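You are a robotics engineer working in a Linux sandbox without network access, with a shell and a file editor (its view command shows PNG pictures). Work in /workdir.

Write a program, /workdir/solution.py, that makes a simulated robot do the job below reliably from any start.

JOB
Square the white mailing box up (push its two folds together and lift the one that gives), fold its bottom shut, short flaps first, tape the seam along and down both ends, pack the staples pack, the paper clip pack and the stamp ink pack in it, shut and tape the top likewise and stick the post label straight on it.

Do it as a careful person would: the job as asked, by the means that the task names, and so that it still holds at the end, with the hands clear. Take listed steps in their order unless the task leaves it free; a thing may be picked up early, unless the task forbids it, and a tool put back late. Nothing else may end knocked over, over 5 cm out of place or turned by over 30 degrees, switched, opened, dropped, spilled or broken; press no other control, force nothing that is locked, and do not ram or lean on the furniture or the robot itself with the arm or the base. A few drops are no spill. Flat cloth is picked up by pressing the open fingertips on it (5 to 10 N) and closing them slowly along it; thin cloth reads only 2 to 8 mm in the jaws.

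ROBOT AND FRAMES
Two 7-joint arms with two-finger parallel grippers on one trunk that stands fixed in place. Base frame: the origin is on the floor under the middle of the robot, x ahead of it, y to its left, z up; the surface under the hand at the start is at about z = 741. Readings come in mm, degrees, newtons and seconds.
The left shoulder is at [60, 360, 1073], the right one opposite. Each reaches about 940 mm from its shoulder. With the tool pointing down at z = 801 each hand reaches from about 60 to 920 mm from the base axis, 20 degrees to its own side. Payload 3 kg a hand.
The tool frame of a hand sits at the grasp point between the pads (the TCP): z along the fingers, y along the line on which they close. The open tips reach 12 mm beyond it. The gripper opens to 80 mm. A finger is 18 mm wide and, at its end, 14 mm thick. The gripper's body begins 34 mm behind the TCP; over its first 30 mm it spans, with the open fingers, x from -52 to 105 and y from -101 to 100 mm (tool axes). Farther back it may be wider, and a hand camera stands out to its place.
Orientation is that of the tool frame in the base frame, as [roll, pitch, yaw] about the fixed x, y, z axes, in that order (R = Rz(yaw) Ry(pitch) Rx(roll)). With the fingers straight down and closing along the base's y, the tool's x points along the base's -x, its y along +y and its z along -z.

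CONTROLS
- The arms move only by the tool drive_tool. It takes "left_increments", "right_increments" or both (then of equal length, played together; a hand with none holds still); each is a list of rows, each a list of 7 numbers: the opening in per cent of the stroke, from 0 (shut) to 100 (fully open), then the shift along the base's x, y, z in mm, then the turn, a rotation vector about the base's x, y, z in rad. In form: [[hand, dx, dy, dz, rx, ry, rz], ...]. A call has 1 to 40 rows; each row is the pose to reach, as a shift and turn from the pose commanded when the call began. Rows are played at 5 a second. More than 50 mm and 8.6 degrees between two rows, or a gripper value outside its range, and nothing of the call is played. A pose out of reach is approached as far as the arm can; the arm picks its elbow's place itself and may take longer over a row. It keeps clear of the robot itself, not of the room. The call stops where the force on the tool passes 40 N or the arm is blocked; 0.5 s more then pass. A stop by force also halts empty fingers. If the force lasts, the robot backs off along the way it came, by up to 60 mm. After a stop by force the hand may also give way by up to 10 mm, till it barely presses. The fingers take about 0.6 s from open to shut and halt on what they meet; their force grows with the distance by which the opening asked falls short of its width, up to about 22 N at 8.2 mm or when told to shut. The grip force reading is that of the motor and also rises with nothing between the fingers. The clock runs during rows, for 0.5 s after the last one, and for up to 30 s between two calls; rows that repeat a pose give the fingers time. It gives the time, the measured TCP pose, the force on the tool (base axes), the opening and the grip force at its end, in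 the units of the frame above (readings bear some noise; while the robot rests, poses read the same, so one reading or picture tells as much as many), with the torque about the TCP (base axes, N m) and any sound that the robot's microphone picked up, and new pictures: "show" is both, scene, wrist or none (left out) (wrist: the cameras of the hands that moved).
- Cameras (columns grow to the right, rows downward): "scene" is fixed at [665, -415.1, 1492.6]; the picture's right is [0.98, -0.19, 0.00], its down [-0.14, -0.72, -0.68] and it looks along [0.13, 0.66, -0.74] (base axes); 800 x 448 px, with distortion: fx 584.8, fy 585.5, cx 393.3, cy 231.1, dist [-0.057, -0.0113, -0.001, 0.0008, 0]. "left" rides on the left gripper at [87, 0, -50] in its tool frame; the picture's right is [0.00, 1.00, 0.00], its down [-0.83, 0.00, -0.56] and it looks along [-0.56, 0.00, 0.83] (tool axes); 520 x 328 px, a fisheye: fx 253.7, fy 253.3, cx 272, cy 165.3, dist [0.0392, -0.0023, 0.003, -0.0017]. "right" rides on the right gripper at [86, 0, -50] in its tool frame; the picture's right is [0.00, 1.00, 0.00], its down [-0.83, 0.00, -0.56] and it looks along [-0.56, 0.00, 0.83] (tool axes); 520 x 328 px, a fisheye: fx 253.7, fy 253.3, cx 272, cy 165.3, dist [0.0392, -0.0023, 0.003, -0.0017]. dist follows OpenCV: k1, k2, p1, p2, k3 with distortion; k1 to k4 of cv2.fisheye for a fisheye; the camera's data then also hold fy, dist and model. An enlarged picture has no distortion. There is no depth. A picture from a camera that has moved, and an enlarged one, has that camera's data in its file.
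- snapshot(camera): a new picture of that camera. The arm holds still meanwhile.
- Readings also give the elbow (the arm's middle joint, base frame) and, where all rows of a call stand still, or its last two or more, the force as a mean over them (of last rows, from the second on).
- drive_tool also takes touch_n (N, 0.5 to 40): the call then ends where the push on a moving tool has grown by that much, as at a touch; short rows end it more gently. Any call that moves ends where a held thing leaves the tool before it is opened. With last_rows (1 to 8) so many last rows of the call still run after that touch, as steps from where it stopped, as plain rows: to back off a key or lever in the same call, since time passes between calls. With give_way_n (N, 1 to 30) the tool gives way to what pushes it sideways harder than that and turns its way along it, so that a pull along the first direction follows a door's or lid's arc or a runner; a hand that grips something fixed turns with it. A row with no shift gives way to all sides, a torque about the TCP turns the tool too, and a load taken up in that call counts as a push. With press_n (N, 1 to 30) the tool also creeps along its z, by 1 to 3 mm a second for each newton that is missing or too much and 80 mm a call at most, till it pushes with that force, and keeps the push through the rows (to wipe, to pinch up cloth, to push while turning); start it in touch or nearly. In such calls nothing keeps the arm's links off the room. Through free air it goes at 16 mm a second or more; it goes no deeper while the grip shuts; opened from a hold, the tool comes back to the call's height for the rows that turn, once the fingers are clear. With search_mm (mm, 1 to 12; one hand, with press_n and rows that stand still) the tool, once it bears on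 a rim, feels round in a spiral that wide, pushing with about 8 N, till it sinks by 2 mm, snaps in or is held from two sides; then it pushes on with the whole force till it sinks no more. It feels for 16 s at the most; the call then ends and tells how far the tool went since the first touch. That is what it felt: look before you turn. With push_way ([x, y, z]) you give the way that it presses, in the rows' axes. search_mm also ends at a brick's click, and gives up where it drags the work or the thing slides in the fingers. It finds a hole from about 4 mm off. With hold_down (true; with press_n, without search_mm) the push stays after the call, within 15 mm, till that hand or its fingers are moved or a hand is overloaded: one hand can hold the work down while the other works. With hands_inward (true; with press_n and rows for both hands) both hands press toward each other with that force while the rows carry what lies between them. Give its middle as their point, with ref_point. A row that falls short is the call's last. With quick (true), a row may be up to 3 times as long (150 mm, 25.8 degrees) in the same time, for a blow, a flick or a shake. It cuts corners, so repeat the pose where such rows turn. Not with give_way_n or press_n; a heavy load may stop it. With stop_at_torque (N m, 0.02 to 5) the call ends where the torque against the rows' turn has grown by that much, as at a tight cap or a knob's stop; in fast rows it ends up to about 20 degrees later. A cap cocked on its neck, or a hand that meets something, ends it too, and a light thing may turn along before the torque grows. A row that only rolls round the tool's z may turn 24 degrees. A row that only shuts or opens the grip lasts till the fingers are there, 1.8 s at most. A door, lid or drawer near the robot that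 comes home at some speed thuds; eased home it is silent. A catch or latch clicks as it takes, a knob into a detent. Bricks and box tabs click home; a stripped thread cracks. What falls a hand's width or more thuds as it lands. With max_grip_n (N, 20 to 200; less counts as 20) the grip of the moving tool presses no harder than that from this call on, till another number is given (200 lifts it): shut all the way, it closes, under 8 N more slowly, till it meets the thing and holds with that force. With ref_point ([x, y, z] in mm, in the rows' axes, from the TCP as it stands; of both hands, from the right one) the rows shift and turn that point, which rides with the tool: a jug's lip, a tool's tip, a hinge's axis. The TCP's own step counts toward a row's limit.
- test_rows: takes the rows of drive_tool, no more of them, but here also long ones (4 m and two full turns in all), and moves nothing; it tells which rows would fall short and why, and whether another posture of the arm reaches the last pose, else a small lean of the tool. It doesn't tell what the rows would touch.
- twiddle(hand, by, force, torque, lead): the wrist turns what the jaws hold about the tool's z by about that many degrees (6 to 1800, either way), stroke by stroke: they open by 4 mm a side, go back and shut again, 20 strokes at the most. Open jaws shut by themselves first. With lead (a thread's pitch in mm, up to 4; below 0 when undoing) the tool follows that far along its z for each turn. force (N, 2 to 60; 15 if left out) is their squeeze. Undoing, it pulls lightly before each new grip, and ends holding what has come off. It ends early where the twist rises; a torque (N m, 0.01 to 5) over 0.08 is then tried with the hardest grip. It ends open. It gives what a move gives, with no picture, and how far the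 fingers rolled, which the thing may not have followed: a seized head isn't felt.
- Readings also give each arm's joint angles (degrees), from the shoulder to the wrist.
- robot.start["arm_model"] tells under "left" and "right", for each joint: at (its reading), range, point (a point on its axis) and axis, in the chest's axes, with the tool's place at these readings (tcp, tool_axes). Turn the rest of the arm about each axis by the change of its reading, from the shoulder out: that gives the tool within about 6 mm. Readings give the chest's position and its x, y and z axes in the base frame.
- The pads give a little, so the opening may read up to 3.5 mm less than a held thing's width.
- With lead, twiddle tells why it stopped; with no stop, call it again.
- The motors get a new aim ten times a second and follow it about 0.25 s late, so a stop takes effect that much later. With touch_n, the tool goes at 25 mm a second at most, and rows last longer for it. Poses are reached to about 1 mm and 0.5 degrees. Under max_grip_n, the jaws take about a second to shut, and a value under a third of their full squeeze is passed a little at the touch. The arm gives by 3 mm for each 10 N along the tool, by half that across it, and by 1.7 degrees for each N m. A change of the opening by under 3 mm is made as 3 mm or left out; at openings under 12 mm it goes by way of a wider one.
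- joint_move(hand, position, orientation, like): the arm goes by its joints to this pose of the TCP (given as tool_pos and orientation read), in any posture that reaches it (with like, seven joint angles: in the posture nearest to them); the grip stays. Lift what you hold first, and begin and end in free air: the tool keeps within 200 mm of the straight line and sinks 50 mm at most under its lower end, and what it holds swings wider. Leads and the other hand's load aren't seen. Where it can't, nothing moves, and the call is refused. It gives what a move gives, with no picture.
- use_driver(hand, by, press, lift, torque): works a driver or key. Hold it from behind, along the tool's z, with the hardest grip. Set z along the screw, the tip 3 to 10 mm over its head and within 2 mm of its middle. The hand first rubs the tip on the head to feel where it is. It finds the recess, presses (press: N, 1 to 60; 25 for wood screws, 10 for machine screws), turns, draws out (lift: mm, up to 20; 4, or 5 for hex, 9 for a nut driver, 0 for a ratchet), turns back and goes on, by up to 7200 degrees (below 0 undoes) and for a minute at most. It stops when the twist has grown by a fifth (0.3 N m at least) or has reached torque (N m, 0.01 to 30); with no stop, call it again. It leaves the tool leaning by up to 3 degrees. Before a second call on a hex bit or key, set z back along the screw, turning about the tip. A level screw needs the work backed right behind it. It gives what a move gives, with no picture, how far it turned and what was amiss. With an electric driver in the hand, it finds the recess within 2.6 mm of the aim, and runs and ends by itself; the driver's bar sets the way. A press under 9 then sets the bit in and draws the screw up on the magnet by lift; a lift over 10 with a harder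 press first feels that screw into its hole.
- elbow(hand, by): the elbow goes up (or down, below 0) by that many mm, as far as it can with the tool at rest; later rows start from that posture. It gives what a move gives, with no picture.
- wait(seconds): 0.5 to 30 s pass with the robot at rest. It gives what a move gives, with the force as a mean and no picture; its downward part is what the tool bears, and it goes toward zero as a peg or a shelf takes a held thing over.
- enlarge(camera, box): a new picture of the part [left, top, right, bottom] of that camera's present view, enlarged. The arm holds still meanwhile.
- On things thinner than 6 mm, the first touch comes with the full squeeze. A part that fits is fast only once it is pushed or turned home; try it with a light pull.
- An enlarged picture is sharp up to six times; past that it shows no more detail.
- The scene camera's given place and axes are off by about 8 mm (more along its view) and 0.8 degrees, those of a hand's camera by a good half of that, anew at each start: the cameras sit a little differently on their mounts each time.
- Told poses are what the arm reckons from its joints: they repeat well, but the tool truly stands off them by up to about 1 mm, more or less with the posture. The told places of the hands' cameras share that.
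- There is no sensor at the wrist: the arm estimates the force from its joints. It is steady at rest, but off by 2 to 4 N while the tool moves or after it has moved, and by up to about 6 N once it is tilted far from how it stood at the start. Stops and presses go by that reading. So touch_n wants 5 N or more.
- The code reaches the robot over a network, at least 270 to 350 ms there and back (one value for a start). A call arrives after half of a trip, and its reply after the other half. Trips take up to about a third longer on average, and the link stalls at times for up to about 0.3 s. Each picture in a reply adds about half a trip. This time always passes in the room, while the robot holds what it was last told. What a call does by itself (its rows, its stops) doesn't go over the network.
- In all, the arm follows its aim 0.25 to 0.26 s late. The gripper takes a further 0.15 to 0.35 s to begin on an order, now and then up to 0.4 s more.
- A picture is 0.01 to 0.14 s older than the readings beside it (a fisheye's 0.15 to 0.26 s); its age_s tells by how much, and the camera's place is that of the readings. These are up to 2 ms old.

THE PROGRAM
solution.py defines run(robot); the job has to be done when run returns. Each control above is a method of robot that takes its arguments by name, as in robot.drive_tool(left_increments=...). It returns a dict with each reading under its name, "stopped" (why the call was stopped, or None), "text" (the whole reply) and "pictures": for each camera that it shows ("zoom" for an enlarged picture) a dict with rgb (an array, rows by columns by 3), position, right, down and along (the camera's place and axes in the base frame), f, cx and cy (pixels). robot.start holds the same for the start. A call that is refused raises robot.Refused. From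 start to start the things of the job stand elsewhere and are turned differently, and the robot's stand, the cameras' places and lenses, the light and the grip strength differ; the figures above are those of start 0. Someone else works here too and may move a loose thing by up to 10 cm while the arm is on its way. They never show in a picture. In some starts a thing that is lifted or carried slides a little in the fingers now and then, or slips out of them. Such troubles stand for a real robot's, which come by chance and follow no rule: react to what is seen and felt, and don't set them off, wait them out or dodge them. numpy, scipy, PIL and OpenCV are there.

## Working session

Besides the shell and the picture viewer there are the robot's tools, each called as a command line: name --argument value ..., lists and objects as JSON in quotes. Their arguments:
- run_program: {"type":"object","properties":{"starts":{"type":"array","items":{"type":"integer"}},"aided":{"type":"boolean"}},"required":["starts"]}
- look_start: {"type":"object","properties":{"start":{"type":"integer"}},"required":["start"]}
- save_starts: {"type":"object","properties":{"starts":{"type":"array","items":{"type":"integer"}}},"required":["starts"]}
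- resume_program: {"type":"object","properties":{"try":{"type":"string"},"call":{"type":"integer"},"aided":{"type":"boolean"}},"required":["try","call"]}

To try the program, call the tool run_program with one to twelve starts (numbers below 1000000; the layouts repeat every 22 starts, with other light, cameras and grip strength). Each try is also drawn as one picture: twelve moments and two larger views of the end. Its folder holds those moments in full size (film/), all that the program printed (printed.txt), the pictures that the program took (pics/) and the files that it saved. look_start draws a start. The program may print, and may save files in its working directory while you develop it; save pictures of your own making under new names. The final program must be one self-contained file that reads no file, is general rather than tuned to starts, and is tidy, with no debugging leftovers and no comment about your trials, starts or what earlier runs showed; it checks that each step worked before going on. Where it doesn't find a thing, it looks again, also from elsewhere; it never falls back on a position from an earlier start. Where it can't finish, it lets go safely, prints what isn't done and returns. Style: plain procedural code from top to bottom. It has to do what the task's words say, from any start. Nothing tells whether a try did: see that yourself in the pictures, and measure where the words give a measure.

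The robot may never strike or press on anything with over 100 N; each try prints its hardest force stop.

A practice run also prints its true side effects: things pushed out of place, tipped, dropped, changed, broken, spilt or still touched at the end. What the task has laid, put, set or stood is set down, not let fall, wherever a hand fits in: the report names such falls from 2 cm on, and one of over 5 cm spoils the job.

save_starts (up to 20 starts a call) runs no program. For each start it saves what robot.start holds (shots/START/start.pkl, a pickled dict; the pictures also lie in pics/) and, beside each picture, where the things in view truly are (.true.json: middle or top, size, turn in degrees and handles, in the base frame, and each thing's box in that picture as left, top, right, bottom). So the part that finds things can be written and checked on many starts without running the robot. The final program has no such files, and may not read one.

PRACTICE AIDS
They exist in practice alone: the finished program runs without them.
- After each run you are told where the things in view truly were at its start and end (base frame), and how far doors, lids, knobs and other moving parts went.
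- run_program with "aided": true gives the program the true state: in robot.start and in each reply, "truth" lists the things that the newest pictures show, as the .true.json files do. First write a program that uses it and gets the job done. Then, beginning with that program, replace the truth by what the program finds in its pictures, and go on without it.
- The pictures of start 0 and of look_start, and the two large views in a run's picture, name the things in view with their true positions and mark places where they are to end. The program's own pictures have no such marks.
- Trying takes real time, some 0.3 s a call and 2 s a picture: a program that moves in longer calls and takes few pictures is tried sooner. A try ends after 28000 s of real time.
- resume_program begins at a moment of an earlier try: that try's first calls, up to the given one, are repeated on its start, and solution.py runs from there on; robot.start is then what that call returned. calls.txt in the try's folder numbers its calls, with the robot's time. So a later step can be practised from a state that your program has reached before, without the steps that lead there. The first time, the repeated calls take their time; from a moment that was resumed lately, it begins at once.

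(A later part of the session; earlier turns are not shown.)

run_program --starts '[107,105,101,106,63,79,85,73]' --aided true

```text
start 107: the program ran to its end; ended at 1475 s after 729 calls; force stops 0; side effects: none; picture: runs/080_start107/film.png
truly, at the start (base frame, mm): white mailing box middle [717.0, -62.0, 742.0], turned -83.0 degrees; staples pack middle [779.0, 219.0, 766.0], turned -90.0 degrees; white mailing box inside top [672.0, -67.0, 819.0], turned -83.0 degrees; paper clip pack middle [869.0, 212.0, 763.0], turned -100.0 degrees; stamp ink pack middle [817.0, 121.0, 766.0], turned -6.0 degrees; post label middle [795.0, -413.0, 815.0], turned -121.0 degrees; white mailing box back bottom flap middle [647.0, -222.0, 751.0], turned to 0.0 degrees (shut 90.0, open 0.0); white mailing box right bottom flap middle [656.0, -256.0, 745.0], turned to -0.0 degrees (shut 90.0, open 0.0); white mailing box back wall middle [736.0, -211.0, 751.0], turned to 178.0 degrees (shut 90.0, open 0.0); white mailing box right wall middle [740.0, -246.0, 745.0], turned to 2.0 degrees (shut 90.0, open 0.0); white mailing box back top flap middle [824.0, -199.0, 751.0], turned to 0.0 degrees (shut 90.0, open 0.0); white mailing box right top flap middle [824.0, -235.0, 745.0], turned to -0.0 degrees (shut 90.0, open 0.0); white mailing box front bottom flap middle [629.0, -73.0, 742.0], turned to 0.0 degrees (shut 90.0, open 0.0); label feeder middle [823.0, -430.0, 778.0], turned -121.0 degrees; white mailing box left bottom flap middle [628.0, -38.0, 749.0], turned to 0.0 degrees (shut 90.0, open 0.0); order board middle [821.0, 175.0, 744.0], turned -94.0 degrees
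truly, at the end (base frame, mm): white mailing box middle [662.0, 15.0, 793.0], turned -14.0 degrees; post label middle [656.0, -19.0, 846.0], turned -104.0 degrees; red tape gun middle [604.0, -488.0, 769.0], turned -97.0 degrees; white mailing box left top flap middle [575.0, -41.0, 838.0], turned to 92.5 degrees (shut 90.0, open 0.0); white mailing box back top flap middle [638.0, -98.0, 843.0], turned to 90.3 degrees (shut 90.0, open 0.0); white mailing box back wall middle [629.0, -135.0, 793.0], turned to 91.6 degrees (shut 90.0, open 0.0); white mailing box front top flap middle [653.0, -22.0, 843.0], turned to 90.4 degrees (shut 90.0, open 0.0); white mailing box left wall middle [537.0, -33.0, 793.0], turned to 88.4 degrees (shut 90.0, open 0.0)
truly, parts that move: white mailing box back bottom flap turns from 90 (shut) to 0 (open) degrees: 0 at the start, 0 to 90.5 on the way, 90 at the end; white mailing box right bottom flap turns from 90 (shut) to 0 (open) degrees: -0 at the start, -0.1 to 152.1 on the way, 89.7 at the end; white mailing box back wall turns from 90 (shut) to 0 (open) degrees: 178 at the start, 45 to 178 on the way, 91.6 at the end; white mailing box right wall turns from 90 (shut) to 0 (open) degrees: 2 at the start, 2 to 135 on the way, 88.4 at the end; white mailing box back top flap turns from 90 (shut) to 0 (open) degrees: 0 at the start, -109.8 to 90.5 on the way, 90.3 at the end; white mailing box right top flap turns from 90 (shut) to 0 (open) degrees: -0 at the start, -0 to 151.2 on the way, 91.7 at the end; white mailing box front bottom flap turns from 90 (shut) to 0 (open) degrees: 0 at the start, 0 to 90.4 on the way, 90.1 at the end; white mailing box left bottom flap turns from 90 (shut) to 0 (open) degrees: 0 at the start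, 0 to 151.4 on the way, 89.7 at the end
end: step 20 calls 723 clock 1463 real 1485

start 105: the program ran to its end; ended at 1426 s after 683 calls; force stops 0; side effects: none; picture: runs/080_start105/film.png
truly, at the start (base frame, mm): white mailing box middle [729.0, -132.0, 736.0], turned -100.0 degrees; staples pack middle [804.0, 198.0, 759.0], turned -87.0 degrees; white mailing box inside top [685.0, -125.0, 812.0], turned -100.0 degrees; paper clip pack middle [894.0, 196.0, 756.0], turned -97.0 degrees; stamp ink pack middle [848.0, 102.0, 759.0], turned -3.0 degrees; post label middle [760.0, -489.0, 808.0], turned -105.0 degrees; white mailing box back bottom flap middle [615.0, -264.0, 744.0], turned to 0.1 degrees (shut 90.0, open 0.0); white mailing box right bottom flap middle [613.0, -299.0, 737.0], turned to -0.0 degrees (shut 90.0, open 0.0); order board middle [849.0, 157.0, 737.0], turned -91.0 degrees; white mailing box front bottom flap middle [642.0, -116.0, 736.0], turned to 0.0 degrees (shut 90.0, open 0.0); white mailing box left bottom flap middle [652.0, -82.0, 742.0], turned to 0.0 degrees (shut 90.0, open 0.0); white mailing box back wall middle [702.0, -280.0, 744.0], turned to 178.0 degrees (shut 90.0, open 0.0); white mailing box right wall middle [696.0, -314.0, 737.0], turned to 2.0 degrees (shut 90.0, open 0.0); white mailing box left wall middle [735.0, -98.0, 742.0], turned to 2.0 degrees (shut 90.0, open 0.0); red tape gun middle [607.0, -505.0, 762.0], turned -89.0 degrees; white mailing box back top flap middle [790.0, -296.0, 744.0], turned to 0.0 degrees (shut 90.0, open 0.0)
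truly, at the end (base frame, mm): white mailing box middle [640.0, -16.0, 786.0], turned 3.0 degrees; post label middle [639.0, -50.0, 838.0], turned -87.0 degrees; red tape gun middle [607.0, -501.0, 762.0], turned -90.0 degrees; white mailing box front top flap middle [642.0, -54.0, 836.0], turned to 90.4 degrees (shut 90.0, open 0.0); white mailing box left top flap middle [573.0, -94.0, 830.0], turned to 93.5 degrees (shut 90.0, open 0.0); white mailing box back top flap middle [651.0, -131.0, 836.0], turned to 90.3 degrees (shut 90.0, open 0.0); white mailing box left wall middle [535.0, -98.0, 786.0], turned to 87.9 degrees (shut 90.0, open 0.0); white mailing box back wall middle [653.0, -169.0, 786.0], turned to 92.1 degrees (shut 90.0, open 0.0)
truly, parts that move: white mailing box back bottom flap turns from 90 (shut) to 0 (open) degrees: 0.1 at the start, 0.1 to 90.4 on the way, 90 at the end; white mailing box right bottom flap turns from 90 (shut) to 0 (open) degrees: -0 at the start, -0.1 to 153.7 on the way, 90.1 at the end; white mailing box front bottom flap turns from 90 (shut) to 0 (open) degrees: 0 at the start, -0.1 to 90.4 on the way, 90 at the end; white mailing box left bottom flap turns from 90 (shut) to 0 (open) degrees: 0 at the start, 0 to 152.1 on the way, 89.8 at the end; white mailing box back wall turns from 90 (shut) to 0 (open) degrees: 178 at the start, 45 to 178 on the way, 92.1 at the end; white mailing box right wall turns from 90 (shut) to 0 (open) degrees: 2 at the start, 2 to 135 on the way, 87.9 at the end; white mailing box left wall turns from 90 (shut) to 0 (open) degrees: 2 at the start, 2 to 135 on the way, 87.9 at the end; white mailing box back top flap turns from 90 (shut) to 0 (open) degrees: 0 at the start, -111.3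 to 90.4 on the way, 90.3 at the end
end: step 20 calls 678 clock 1414 real 1452

start 101: the program ran to its end; ended at 1534 s after 768 calls; force stops 1, the hardest at 40 N; side effects: none; picture: runs/080_start101/film.png
truly, at the start (base frame, mm): white mailing box middle [724.0, -136.0, 749.0], turned -86.0 degrees; staples pack middle [827.0, 139.0, 772.0], turned -98.0 degrees; white mailing box inside top [679.0, -139.0, 825.0], turned -86.0 degrees; paper clip pack middle [915.0, 119.0, 769.0], turned -108.0 degrees; stamp ink pack middle [850.0, 36.0, 772.0], turned -14.0 degrees; post label middle [765.0, -531.0, 822.0], turned -98.0 degrees; white mailing box back bottom flap middle [646.0, -291.0, 757.0], turned to 0.2 degrees (shut 90.0, open 0.0); white mailing box front bottom flap middle [635.0, -142.0, 749.0], turned to 0.0 degrees (shut 90.0, open 0.0); white mailing box left bottom flap middle [636.0, -107.0, 755.0], turned to 0.0 degrees (shut 90.0, open 0.0); white mailing box back wall middle [734.0, -285.0, 757.0], turned to 178.0 degrees (shut 90.0, open 0.0); red tape gun middle [604.0, -532.0, 775.0], turned -111.0 degrees; white mailing box left wall middle [721.0, -101.0, 755.0], turned to 2.0 degrees (shut 90.0, open 0.0); white mailing box back top flap middle [823.0, -279.0, 757.0], turned to 0.0 degrees (shut 90.0, open 0.0); white mailing box front top flap middle [812.0, -129.0, 749.0], turned to 0.0 degrees (shut 90.0, open 0.0); white mailing box left top flap middle [806.0, -95.0, 755.0], turned to 0.0 degrees (shut 90.0, open 0.0); label feeder middle [797.0, -535.0, 784.0], turned -98.0 degrees
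truly, at the end (base frame, mm): white mailing box middle [656.0, -47.0, 799.0], turned 1.0 degrees; post label middle [657.0, -81.0, 852.0], turned -89.0 degrees; red tape gun middle [599.0, -528.0, 775.0], turned -108.0 degrees; white mailing box left top flap middle [585.0, -124.0, 844.0], turned to 92.4 degrees (shut 90.0, open 0.0); white mailing box front top flap middle [657.0, -85.0, 849.0], turned to 90.4 degrees (shut 90.0, open 0.0); white mailing box left wall middle [547.0, -125.0, 799.0], turned to 89.0 degrees (shut 90.0, open 0.0); white mailing box back top flap middle [660.0, -163.0, 849.0], turned to 90.3 degrees (shut 90.0, open 0.0); white mailing box back wall middle [660.0, -201.0, 799.0], turned to 91.0 degrees (shut 90.0, open 0.0)
truly, parts that move: white mailing box back bottom flap turns from 90 (shut) to 0 (open) degrees: 0.2 at the start, 0.2 to 90.5 on the way, 90 at the end; white mailing box front bottom flap turns from 90 (shut) to 0 (open) degrees: 0 at the start, 0 to 90.5 on the way, 90.1 at the end; white mailing box left bottom flap turns from 90 (shut) to 0 (open) degrees: 0 at the start, 0 to 152.6 on the way, 89.8 at the end; white mailing box back wall turns from 90 (shut) to 0 (open) degrees: 178 at the start, 45 to 178 on the way, 91 at the end; white mailing box left wall turns from 90 (shut) to 0 (open) degrees: 2 at the start, 2 to 135 on the way, 89 at the end; white mailing box back top flap turns from 90 (shut) to 0 (open) degrees: 0 at the start, -114.3 to 90.5 on the way, 90.3 at the end; white mailing box front top flap turns from 90 (shut) to 0 (open) degrees: 0 at the start, -107.2 to 90.5 on the way, 90.4 at the end; white mailing box left top flap turns from 90 (shut) to 0 (open) degrees: 0 at the start, 0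 to 152.5 on the way, 92.4 at the end
Could not square it up: stopped in row 34 (right hand): the force on the tool passed its limit at 40 N (the readings are from after the stop); the commanded pose is now the measured one.
  call 107
refused [ 9.6 68.5 30.  24.3 -2.4 92.5 26.5]
refused [ 9.7 67.5 29.2 25.7 -1.5 91.4 25. ]
Could not pack the stamp ink pack: the stamp ink pack met something on its way down.
  call 510
Could not pack the stamp ink pack: the stamp ink pack met something on its way down.
  call 524
Could not pack the stamp ink pack: the stamp ink pack met something on its way down.
  call 537
Could not pack the stamp ink pack: the stamp ink pack met something on its way down.
  call 550
end: step 20 calls 763 clock 1523 real 1588

start 106: the program ran to its end; ended at 1404 s after 685 calls; force stops 0; side effects: none; picture: runs/080_start106/film.png
truly, at the start (base frame, mm): staples pack middle [827.0, 183.0, 774.0], turned -97.0 degrees; white mailing box inside top [679.0, -99.0, 827.0], turned -118.0 degrees; paper clip pack middle [915.0, 166.0, 772.0], turned -107.0 degrees; stamp ink pack middle [852.0, 81.0, 775.0], turned -13.0 degrees; post label middle [763.0, -500.0, 824.0], turned -121.0 degrees; red tape gun middle [570.0, -497.0, 778.0], turned -92.0 degrees; white mailing box back wall middle [649.0, -253.0, 760.0], turned to 178.0 degrees (shut 90.0, open 0.0); white mailing box back bottom flap middle [570.0, -211.0, 760.0], turned to 0.0 degrees (shut 90.0, open 0.0); white mailing box back top flap middle [727.0, -294.0, 760.0], turned to 0.0 degrees (shut 90.0, open 0.0); white mailing box left bottom flap middle [660.0, -50.0, 757.0], turned to 0.0 degrees (shut 90.0, open 0.0); label feeder middle [791.0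, -517.0, 786.0], turned -121.0 degrees; white mailing box front bottom flap middle [640.0, -79.0, 751.0], turned to 0.0 degrees (shut 90.0, open 0.0); white mailing box left wall middle [735.0, -89.0, 757.0], turned to 2.0 degrees (shut 90.0, open 0.0); order board middle [863.0, 135.0, 753.0], turned -101.0 degrees; white mailing box front top flap middle [797.0, -162.0, 751.0], turned to 0.0 degrees (shut 90.0, open 0.0)
truly, at the end (base frame, mm): white mailing box middle [661.0, -170.0, 801.0], turned 173.0 degrees; post label middle [670.0, -52.0, 854.0], turned -97.0 degrees; red tape gun middle [569.0, -498.0, 778.0], turned -92.0 degrees; white mailing box back top flap middle [668.0, -55.0, 852.0], turned to 90.4 degrees (shut 90.0, open 0.0); white mailing box back wall middle [672.0, -17.0, 801.0], turned to 92.5 degrees (shut 90.0, open 0.0); white mailing box front top flap middle [665.0, -132.0, 852.0], turned to 90.3 degrees (shut 90.0, open 0.0); white mailing box right top flap middle [593.0, -84.0, 845.0], turned to 94.0 degrees (shut 90.0, open 0.0); white mailing box right wall middle [555.0, -81.0, 801.0], turned to 87.5 degrees (shut 90.0, open 0.0)
truly, parts that move: white mailing box back wall turns from 90 (shut) to 0 (open) degrees: 178 at the start, 45 to 178 on the way, 92.5 at the end; white mailing box back bottom flap turns from 90 (shut) to 0 (open) degrees: 0 at the start, 0 to 90.4 on the way, 90 at the end; white mailing box back top flap turns from 90 (shut) to 0 (open) degrees: 0 at the start, -105.7 to 90.4 on the way, 90.4 at the end; white mailing box left bottom flap turns from 90 (shut) to 0 (open) degrees: 0 at the start, 0 to 152.3 on the way, 89.7 at the end; white mailing box front bottom flap turns from 90 (shut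) to 0 (open) degrees: 0 at the start, 0 to 90.4 on the way, 90 at the end; white mailing box left wall turns from 90 (shut) to 0 (open) degrees: 2 at the start, 2 to 135 on the way, 87.5 at the end; white mailing box front top flap turns from 90 (shut) to 0 (open) degrees: 0 at the start, -122.9 to 90.4 on the way, 90.3 at the end; white mailing box left top flap turns from 90 (shut) to 0 (open) degrees: 0 at the start, 0 to 150.4 on the way, 91.1 at the end
end: step 20 calls 680 clock 1394 real 1445

start 63: the program ran to its end; ended at 828 s after 364 calls; force stops 0; side effects: none; picture: runs/080_start63/film.png
truly, at the start (base frame, mm): white mailing box middle [717.0, -62.0, 736.0], turned -83.0 degrees; staples pack middle [779.0, 219.0, 760.0], turned -90.0 degrees; white mailing box inside top [672.0, -67.0, 813.0], turned -83.0 degrees; paper clip pack middle [869.0, 212.0, 757.0], turned -100.0 degrees; stamp ink pack middle [817.0, 121.0, 760.0], turned -6.0 degrees; post label middle [795.0, -413.0, 810.0], turned -121.0 degrees; white mailing box back bottom flap middle [647.0, -222.0, 745.0], turned to 0.0 degrees (shut 90.0, open 0.0); white mailing box right bottom flap middle [656.0, -256.0, 739.0], turned to -0.0 degrees (shut 90.0, open 0.0); white mailing box back wall middle [736.0, -211.0, 745.0], turned to 178.0 degrees (shut 90.0, open 0.0); white mailing box right wall middle [740.0, -246.0, 739.0], turned to 2.0 degrees (shut 90.0, open 0.0); red tape gun middle [602.0, -484.0, 763.0], turned -97.0 degrees; white mailing box front bottom flap middle [629.0, -73.0, 736.0], turned to 0.0 degrees (shut 90.0, open 0.0); white mailing box left bottom flap middle [628.0, -38.0, 743.0], turned to 0.0 degrees (shut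 90.0, open 0.0); white mailing box back top flap middle [824.0, -199.0, 745.0], turned to 0.0 degrees (shut 90.0, open 0.0); label feeder middle [823.0, -430.0, 772.0], turned -121.0 degrees; white mailing box left wall middle [712.0, -27.0, 743.0], turned to 2.0 degrees (shut 90.0, open 0.0)
truly, at the end (base frame, mm): white mailing box middle [633.0, 46.0, 861.0], turned 177.0 degrees; staples pack middle [779.0, 219.0, 760.0], turned -90.0 degrees; white mailing box inside top [630.0, -31.0, 906.0], turned 177.0 degrees; paper clip pack middle [869.0, 212.0, 757.0], turned -100.0 degrees; stamp ink pack middle [818.0, 123.0, 760.0], turned -2.0 degrees; post label middle [795.0, -413.0, 810.0], turned -121.0 degrees; white mailing box front bottom flap middle [632.0, 16.0, 934.0], turned to 53.3 degrees (shut 90.0, open 0.0); white mailing box back bottom flap middle [621.0, -76.0, 934.0], turned to 53.3 degrees (shut 90.0, open 0.0); white mailing box back wall middle [620.0, -107.0, 861.0], turned to 92.5 degrees (shut 90.0, open 0.0); white mailing box right bottom flap middle [553.0, -29.0, 906.0], turned to 93.2 degrees (shut 90.0, open 0.0); white mailing box right wall middle [515.0, -25.0, 861.0], turned to 87.5 degrees (shut 90.0, open 0.0); white mailing box front top flap middle [633.0, 46.0, 772.0], turned to 0.3 degrees (shut 90.0, open 0.0); white mailing box back top flap middle [620.0, -106.0, 772.0], turned to 1.1 degrees (shut 90.0, open 0.0); white mailing box left bottom flap middle [700.0, -32.0, 906.0], turned to 92.5 degrees (shut 90.0, open 0.0); white mailing box right top flap middle [515.0, -25.0, 776.0], turned to -0.0 degrees (shut 90.0, open 0.0)
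truly, parts that move: white mailing box back bottom flap turns from 90 (shut) to 0 (open) degrees: 0 at the start, 0 to 90.4 on the way, 53.3 at the end; white mailing box right bottom flap turns from 90 (shut) to 0 (open) degrees: -0 at the start, -0.1 to 153.7 on the way, 93.2 at the end; white mailing box back wall turns from 90 (shut) to 0 (open) degrees: 178 at the start, 45 to 178 on the way, 92.5 at the end; white mailing box right wall turns from 90 (shut) to 0 (open) degrees: 2 at the start, 2 to 135 on the way, 87.5 at the end; white mailing box front bottom flap turns from 90 (shut) to 0 (open) degrees: 0 at the start, 0 to 90.4 on the way, 53.3 at the end; white mailing box left bottom flap turns from 90 (shut) to 0 (open) degrees: 0 at the start, 0 to 152.5 on the way, 92.5 at the end; white mailing box back top flap turns from 90 (shut) to 0 (open) degrees: 0 at the start, 0 to 1.1 on the way, 1.1 at the end; white mailing box left wall turns from 90 (shut) to 0 (open) degrees: 2 at the start, 2 to 135 on the way, 87.5 at the end
Could not tape the bottom: the tape gun has slipped out of the jaws.
  call 256
Could not tape the bottom: the right arm cannot reach its work.
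  call 286
Could not tape the bottom: the right arm cannot reach its work.
  call 309
Could not tape the bottom: the right arm cannot reach its work.
  call 332
Could not tape the bottom: the right arm cannot reach its work.
  call 355
Not done: tape the bottom; turn it over; spread the top's long flaps; turn it for packing; pack the staples pack; pack the paper clip pack; pack the stamp ink pack; fold the top's short flaps; turn it back for taping; fold the top's long flaps; tape the top; stick the label on; press the label down
end: step 8 calls 358 clock 813 real 848

start 79: the program ran to its end; ended at 1494 s after 689 calls; force stops 0; side effects: none; picture: runs/080_start79/film.png
truly, at the start (base frame, mm): white mailing box middle [724.0, -136.0, 738.0], turned -86.0 degrees; staples pack middle [827.0, 138.0, 762.0], turned -98.0 degrees; white mailing box inside top [679.0, -139.0, 815.0], turned -86.0 degrees; paper clip pack middle [915.0, 119.0, 759.0], turned -108.0 degrees; stamp ink pack middle [850.0, 36.0, 762.0], turned -14.0 degrees; post label middle [765.0, -531.0, 811.0], turned -99.0 degrees; white mailing box back bottom flap middle [646.0, -292.0, 747.0], turned to 0.2 degrees (shut 90.0, open 0.0); red tape gun middle [604.0, -532.0, 765.0], turned -111.0 degrees; white mailing box back wall middle [734.0, -285.0, 747.0], turned to 178.0 degrees (shut 90.0, open 0.0); white mailing box front bottom flap middle [635.0, -142.0, 738.0], turned to 0.0 degrees (shut 90.0, open 0.0); white mailing box right wall middle [737.0, -321.0, 740.0], turned to 2.0 degrees (shut 90.0, open 0.0); white mailing box left bottom flap middle [636.0, -107.0, 745.0], turned to 0.0 degrees (shut 90.0, open 0.0); order board middle [862.0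, 89.0, 740.0], turned -102.0 degrees; white mailing box left wall middle [721.0, -101.0, 745.0], turned to 2.0 degrees (shut 90.0, open 0.0)
truly, at the end (base frame, mm): white mailing box middle [659.0, -19.0, 789.0], turned 2.0 degrees; post label middle [661.0, -52.0, 842.0], turned -88.0 degrees; red tape gun middle [604.0, -525.0, 765.0], turned -110.0 degrees; white mailing box front top flap middle [660.0, -57.0, 839.0], turned to 90.4 degrees (shut 90.0, open 0.0); white mailing box left top flap middle [590.0, -98.0, 833.0], turned to 93.9 degrees (shut 90.0, open 0.0); white mailing box left wall middle [552.0, -100.0, 789.0], turned to 88.4 degrees (shut 90.0, open 0.0); white mailing box back top flap middle [667.0, -134.0, 839.0], turned to 90.3 degrees (shut 90.0, open 0.0); white mailing box back wall middle [669.0, -172.0, 789.0], turned to 91.6 degrees (shut 90.0, open 0.0)
truly, parts that move: white mailing box back bottom flap turns from 90 (shut) to 0 (open) degrees: 0.2 at the start, 0.2 to 90.5 on the way, 90 at the end; white mailing box back wall turns from 90 (shut) to 0 (open) degrees: 178 at the start, 45 to 178 on the way, 91.6 at the end; white mailing box front bottom flap turns from 90 (shut) to 0 (open) degrees: 0 at the start, 0 to 90.4 on the way, 90.2 at the end; white mailing box right wall turns from 90 (shut) to 0 (open) degrees: 2 at the start, 2 to 135 on the way, 88.4 at the end; white mailing box left bottom flap turns from 90 (shut) to 0 (open) degrees: 0 at the start, 0 to 151.4 on the way, 89.7 at the end; white mailing box left wall turns from 90 (shut) to 0 (open) degrees: 2 at the start, 2 to 135 on the way, 88.4 at the end; white mailing box back top flap turns from 90 (shut) to 0 (open) degrees: 0 at the start,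 -113.1 to 90.4 on the way, 90.3 at the end; white mailing box front top flap turns from 90 (shut) to 0 (open) degrees: 0 at the start, -106.1 to 90.5 on the way, 90.4 at the end
end: step 20 calls 685 clock 1483 real 1489

start 85: the program ran to its end; ended at 1535 s after 714 calls; force stops 0; side effects: none; picture: runs/080_start85/film.png
truly, at the start (base frame, mm): white mailing box middle [717.0, -62.0, 747.0], turned -83.0 degrees; staples pack middle [779.0, 219.0, 771.0], turned -90.0 degrees; white mailing box inside top [672.0, -67.0, 824.0], turned -83.0 degrees; paper clip pack middle [869.0, 212.0, 768.0], turned -100.0 degrees; stamp ink pack middle [817.0, 121.0, 771.0], turned -6.0 degrees; post label middle [795.0, -413.0, 821.0], turned -121.0 degrees; white mailing box back bottom flap middle [647.0, -222.0, 756.0], turned to 0.0 degrees (shut 90.0, open 0.0); white mailing box right bottom flap middle [656.0, -256.0, 750.0], turned to -0.0 degrees (shut 90.0, open 0.0); red tape gun middle [602.0, -484.0, 774.0], turned -97.0 degrees; white mailing box front bottom flap middle [629.0, -73.0, 747.0], turned to 0.0 degrees (shut 90.0, open 0.0); white mailing box back wall middle [736.0, -211.0, 756.0], turned to 178.0 degrees (shut 90.0, open 0.0); white mailing box right wall middle [740.0, -246.0, 750.0], turned to 2.0 degrees (shut 90.0, open 0.0); white mailing box left bottom flap middle [628.0, -38.0, 754.0], turned to 0.0 degrees (shut 90.0, open 0.0); order board middle [821.0, 175.0, 749.0], turned -94.0 degrees
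truly, at the end (base frame, mm): white mailing box middle [660.0, 14.0, 798.0], turned -14.0 degrees; post label middle [653.0, -19.0, 850.0], turned -104.0 degrees; red tape gun middle [603.0, -484.0, 774.0], turned -97.0 degrees; white mailing box back top flap middle [636.0, -100.0, 848.0], turned to 90.3 degrees (shut 90.0, open 0.0); white mailing box left top flap middle [572.0, -43.0, 844.0], turned to 91.4 degrees (shut 90.0, open 0.0); white mailing box back wall middle [627.0, -137.0, 798.0], turned to 91.8 degrees (shut 90.0, open 0.0); white mailing box front top flap middle [650.0, -23.0, 848.0], turned to 90.3 degrees (shut 90.0, open 0.0); white mailing box left wall middle [535.0, -35.0, 798.0], turned to 88.2 degrees (shut 90.0, open 0.0)
truly, parts that move: white mailing box back bottom flap turns from 90 (shut) to 0 (open) degrees: 0 at the start, 0 to 90.5 on the way, 90 at the end; white mailing box right bottom flap turns from 90 (shut) to 0 (open) degrees: -0 at the start, -0.2 to 153.7 on the way, 90.1 at the end; white mailing box front bottom flap turns from 90 (shut) to 0 (open) degrees: 0 at the start, -0.1 to 90.4 on the way, 90 at the end; white mailing box back wall turns from 90 (shut) to 0 (open) degrees: 178 at the start, 45 to 178 on the way, 91.8 at the end; white mailing box right wall turns from 90 (shut) to 0 (open) degrees: 2 at the start, 2 to 135 on the way, 88.2 at the end; white mailing box left bottom flap turns from 90 (shut) to 0 (open) degrees: 0 at the start, 0 to 151.7 on the way, 89.9 at the end; white mailing box back top flap turns from 90 (shut) to 0 (open) degrees: 0 at the start, -112 to 90.5 on the way, 90.3 at the end; white mailing box right top flap turns from 90 (shut) to 0 (open) degrees: -0 at the start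, -1.4 to 153.2 on the way, 92.9 at the end
end: step 20 calls 708 clock 1522 real 1499

start 73: the program ran to its end; ended at 1434 s after 695 calls; force stops 0; side effects: none; picture: runs/080_start73/film.png
truly, at the start (base frame, mm): white mailing box middle [693.0, -157.0, 751.0], turned -110.0 degrees; staples pack middle [829.0, 139.0, 775.0], turned -101.0 degrees; white mailing box inside top [651.0, -142.0, 828.0], turned -110.0 degrees; paper clip pack middle [916.0, 116.0, 772.0], turned -111.0 degrees; stamp ink pack middle [849.0, 36.0, 775.0], turned -17.0 degrees; post label middle [707.0, -487.0, 824.0], turned -133.0 degrees; white mailing box back wall middle [641.0, -298.0, 760.0], turned to 178.0 degrees (shut 90.0, open 0.0); white mailing box right bottom flap middle [549.0, -301.0, 753.0], turned to -0.0 degrees (shut 90.0, open 0.0); white mailing box back bottom flap middle [557.0, -267.0, 760.0], turned to 0.0 degrees (shut 90.0, open 0.0); white mailing box back top flap middle [724.0, -329.0, 760.0], turned to 0.0 degrees (shut 90.0, open 0.0); label feeder middle [732.0, -510.0, 787.0], turned -133.0 degrees; red tape gun middle [518.0, -576.0, 778.0], turned -110.0 degrees; white mailing box front bottom flap middle [610.0, -126.0, 751.0], turned to 0.0 degrees (shut 90.0, open 0.0); white mailing box left bottom flap middle [626.0, -95.0, 757.0], turned to 0.0 degrees (shut 90.0, open 0.0); white mailing box front top flap middle [776.0, -188.0, 751.0], turned to 0.0 degrees (shut 90.0, open 0.0); white mailing box left wall middle [705.0, -124.0, 757.0], turned to 2.0 degrees (shut 90.0, open 0.0)
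truly, at the end (base frame, mm): white mailing box middle [649.0, -201.0, 802.0], turned 180.0 degrees; post label middle [640.0, -83.0, 854.0], turned -90.0 degrees; red tape gun middle [519.0, -576.0, 778.0], turned -110.0 degrees; white mailing box right top flap middle [572.0, -123.0, 846.0], turned to 93.2 degrees (shut 90.0, open 0.0); white mailing box back wall middle [643.0, -47.0, 801.0], turned to 92.5 degrees (shut 90.0, open 0.0); white mailing box back top flap middle [643.0, -86.0, 852.0], turned to 90.3 degrees (shut 90.0, open 0.0); white mailing box front top flap middle [649.0, -163.0, 852.0], turned to 90.3 degrees (shut 90.0, open 0.0); white mailing box right wall middle [534.0, -124.0, 802.0], turned to 87.5 degrees (shut 90.0, open 0.0); label feeder middle [732.0, -510.0, 787.0], turned -133.0 degrees
truly, parts that move: white mailing box back wall turns from 90 (shut) to 0 (open) degrees: 178 at the start, 45 to 178 on the way, 92.5 at the end; white mailing box right bottom flap turns from 90 (shut) to 0 (open) degrees: -0 at the start, -0.1 to 155 on the way, 90.9 at the end; white mailing box back bottom flap turns from 90 (shut) to 0 (open) degrees: 0 at the start, 0 to 90.4 on the way, 90 at the end; white mailing box back top flap turns from 90 (shut) to 0 (open) degrees: 0 at the start, -105.6 to 90.4 on the way, 90.3 at the end; white mailing box front bottom flap turns from 90 (shut) to 0 (open) degrees: 0 at the start, 0 to 90.4 on the way, 90 at the end; white mailing box left bottom flap turns from 90 (shut) to 0 (open) degrees: 0 at the start, 0 to 153 on the way, 89.9 at the end; white mailing box front top flap turns from 90 (shut) to 0 (open) degrees: 0 at the start, -115.4 to 90.4 on the way, 90.3 at the end; white mailing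 box left wall turns from 90 (shut) to 0 (open) degrees: 2 at the start, 2 to 135 on the way, 87.5 at the end
end: step 20 calls 691 clock 1424 real 1465
```

```bash
cd /workdir && wc p/*.py && ls runs | tail -30
```

```text
   218   1048   7740 p/1base.py
   197   1478  10326 p/2kin.py
   184   2012  10915 p/3ways.py
    89    613   4235 p/4shape.py
   209   1569  11225 p/5look.py
   235   1717  11929 p/6find.py
   793   4662  36855 p/7job.py
   121   1147   8158 p/dev.py
    34    218   1768 p/devtruth.py
  2080  14464 103151 total
075_start51
075_start55
075_start57
075_start59
075_start60
075_start61
076_start60
077_start50
078_start100
078_start101
078_start102
078_start103
078_start104
078_start105
078_start106
078_start107
078_start108
078_start109
078_start110
078_start111
079_start101
079_start105
080_start101
080_start105
080_start106
080_start107
080_start63
080_start73
080_start79
080_start85
```

```bash
cd /workdir && grep -n "!!" runs/080_start63/log.txt | head -60; cat runs/080_start63/printed.txt | tail -30
```

```text
111:256 !!   ! 256 drive_tool heard: thud | stopped in row 11 (right hand): the held thing left the tool; the commanded pose is now the measured one
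139:281 !!   fallen tape gun rec 34 0.77 at [978.4  51.5 764.4] true [977.0, 52.0, 767.0] up [-0.  -1.5  9.9] yaw -172
143:285 !!   fallen tape gun rec 35 0.69 at [978.4  52.8 765.6] true [977.0, 52.0, 767.0] up [-0.1 -1.6  9.9] yaw -172
145:286 !! travel right [  35.6   79.   -25.3   35.6   19.4   57.8 -161.7] room -485
176:305 !!   fallen tape gun rec 38 0.74 at [980.2  53.1 762.5] true [977.0, 52.0, 767.0] up [-0.  -1.5  9.9] yaw -173
179:308 !!   fallen tape gun rec 39 0.71 at [979.7  53.9 764. ] true [977.0, 52.0, 767.0] up [-0.1 -1.6  9.9] yaw -172
181:309 !! travel right [19.6 49.3  3.1 84.3 -0.6 23.8 16.2] room -395
212:328 !!   fallen tape gun rec 42 0.74 at [980.5  52.8 761.9] true [977.0, 52.0, 767.0] up [-0.  -1.5  9.9] yaw -173
215:331 !!   fallen tape gun rec 43 0.70 at [979.6  53.7 764.3] true [977.0, 52.0, 767.0] up [-0.1 -1.6  9.9] yaw -172
217:332 !! travel right [ 30.9  99.  -63.7   6.   64.6  40.4 119. ] room -497
248:351 !!   fallen tape gun rec 46 0.73 at [980.5  52.9 762.8] true [977.0, 52.0, 767.0] up [-0.  -1.4  9.9] yaw -173
251:354 !!   fallen tape gun rec 47 0.70 at [979.5  53.7 764.6] true [977.0, 52.0, 767.0] up [-0.1 -1.6  9.9] yaw -172
253:355 !! travel right [25.6 72.6 -1.7 46.9 -4.  74.6 20.4] room -535
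Could not tape the bottom: the tape gun has slipped out of the jaws.
  call 256
Could not tape the bottom: the right arm cannot reach its work.
  call 286
Could not tape the bottom: the right arm cannot reach its work.
  call 309
Could not tape the bottom: the right arm cannot reach its work.
  call 332
Could not tape the bottom: the right arm cannot reach its work.
  call 355
Not done: tape the bottom; turn it over; spread the top's long flaps; turn it for packing; pack the staples pack; pack the paper clip pack; pack the stamp ink pack; fold the top's short flaps; turn it back for taping; fold the top's long flaps; tape the top; stick the label on; press the label down
end: step 8 calls 358 clock 813 real 848
```

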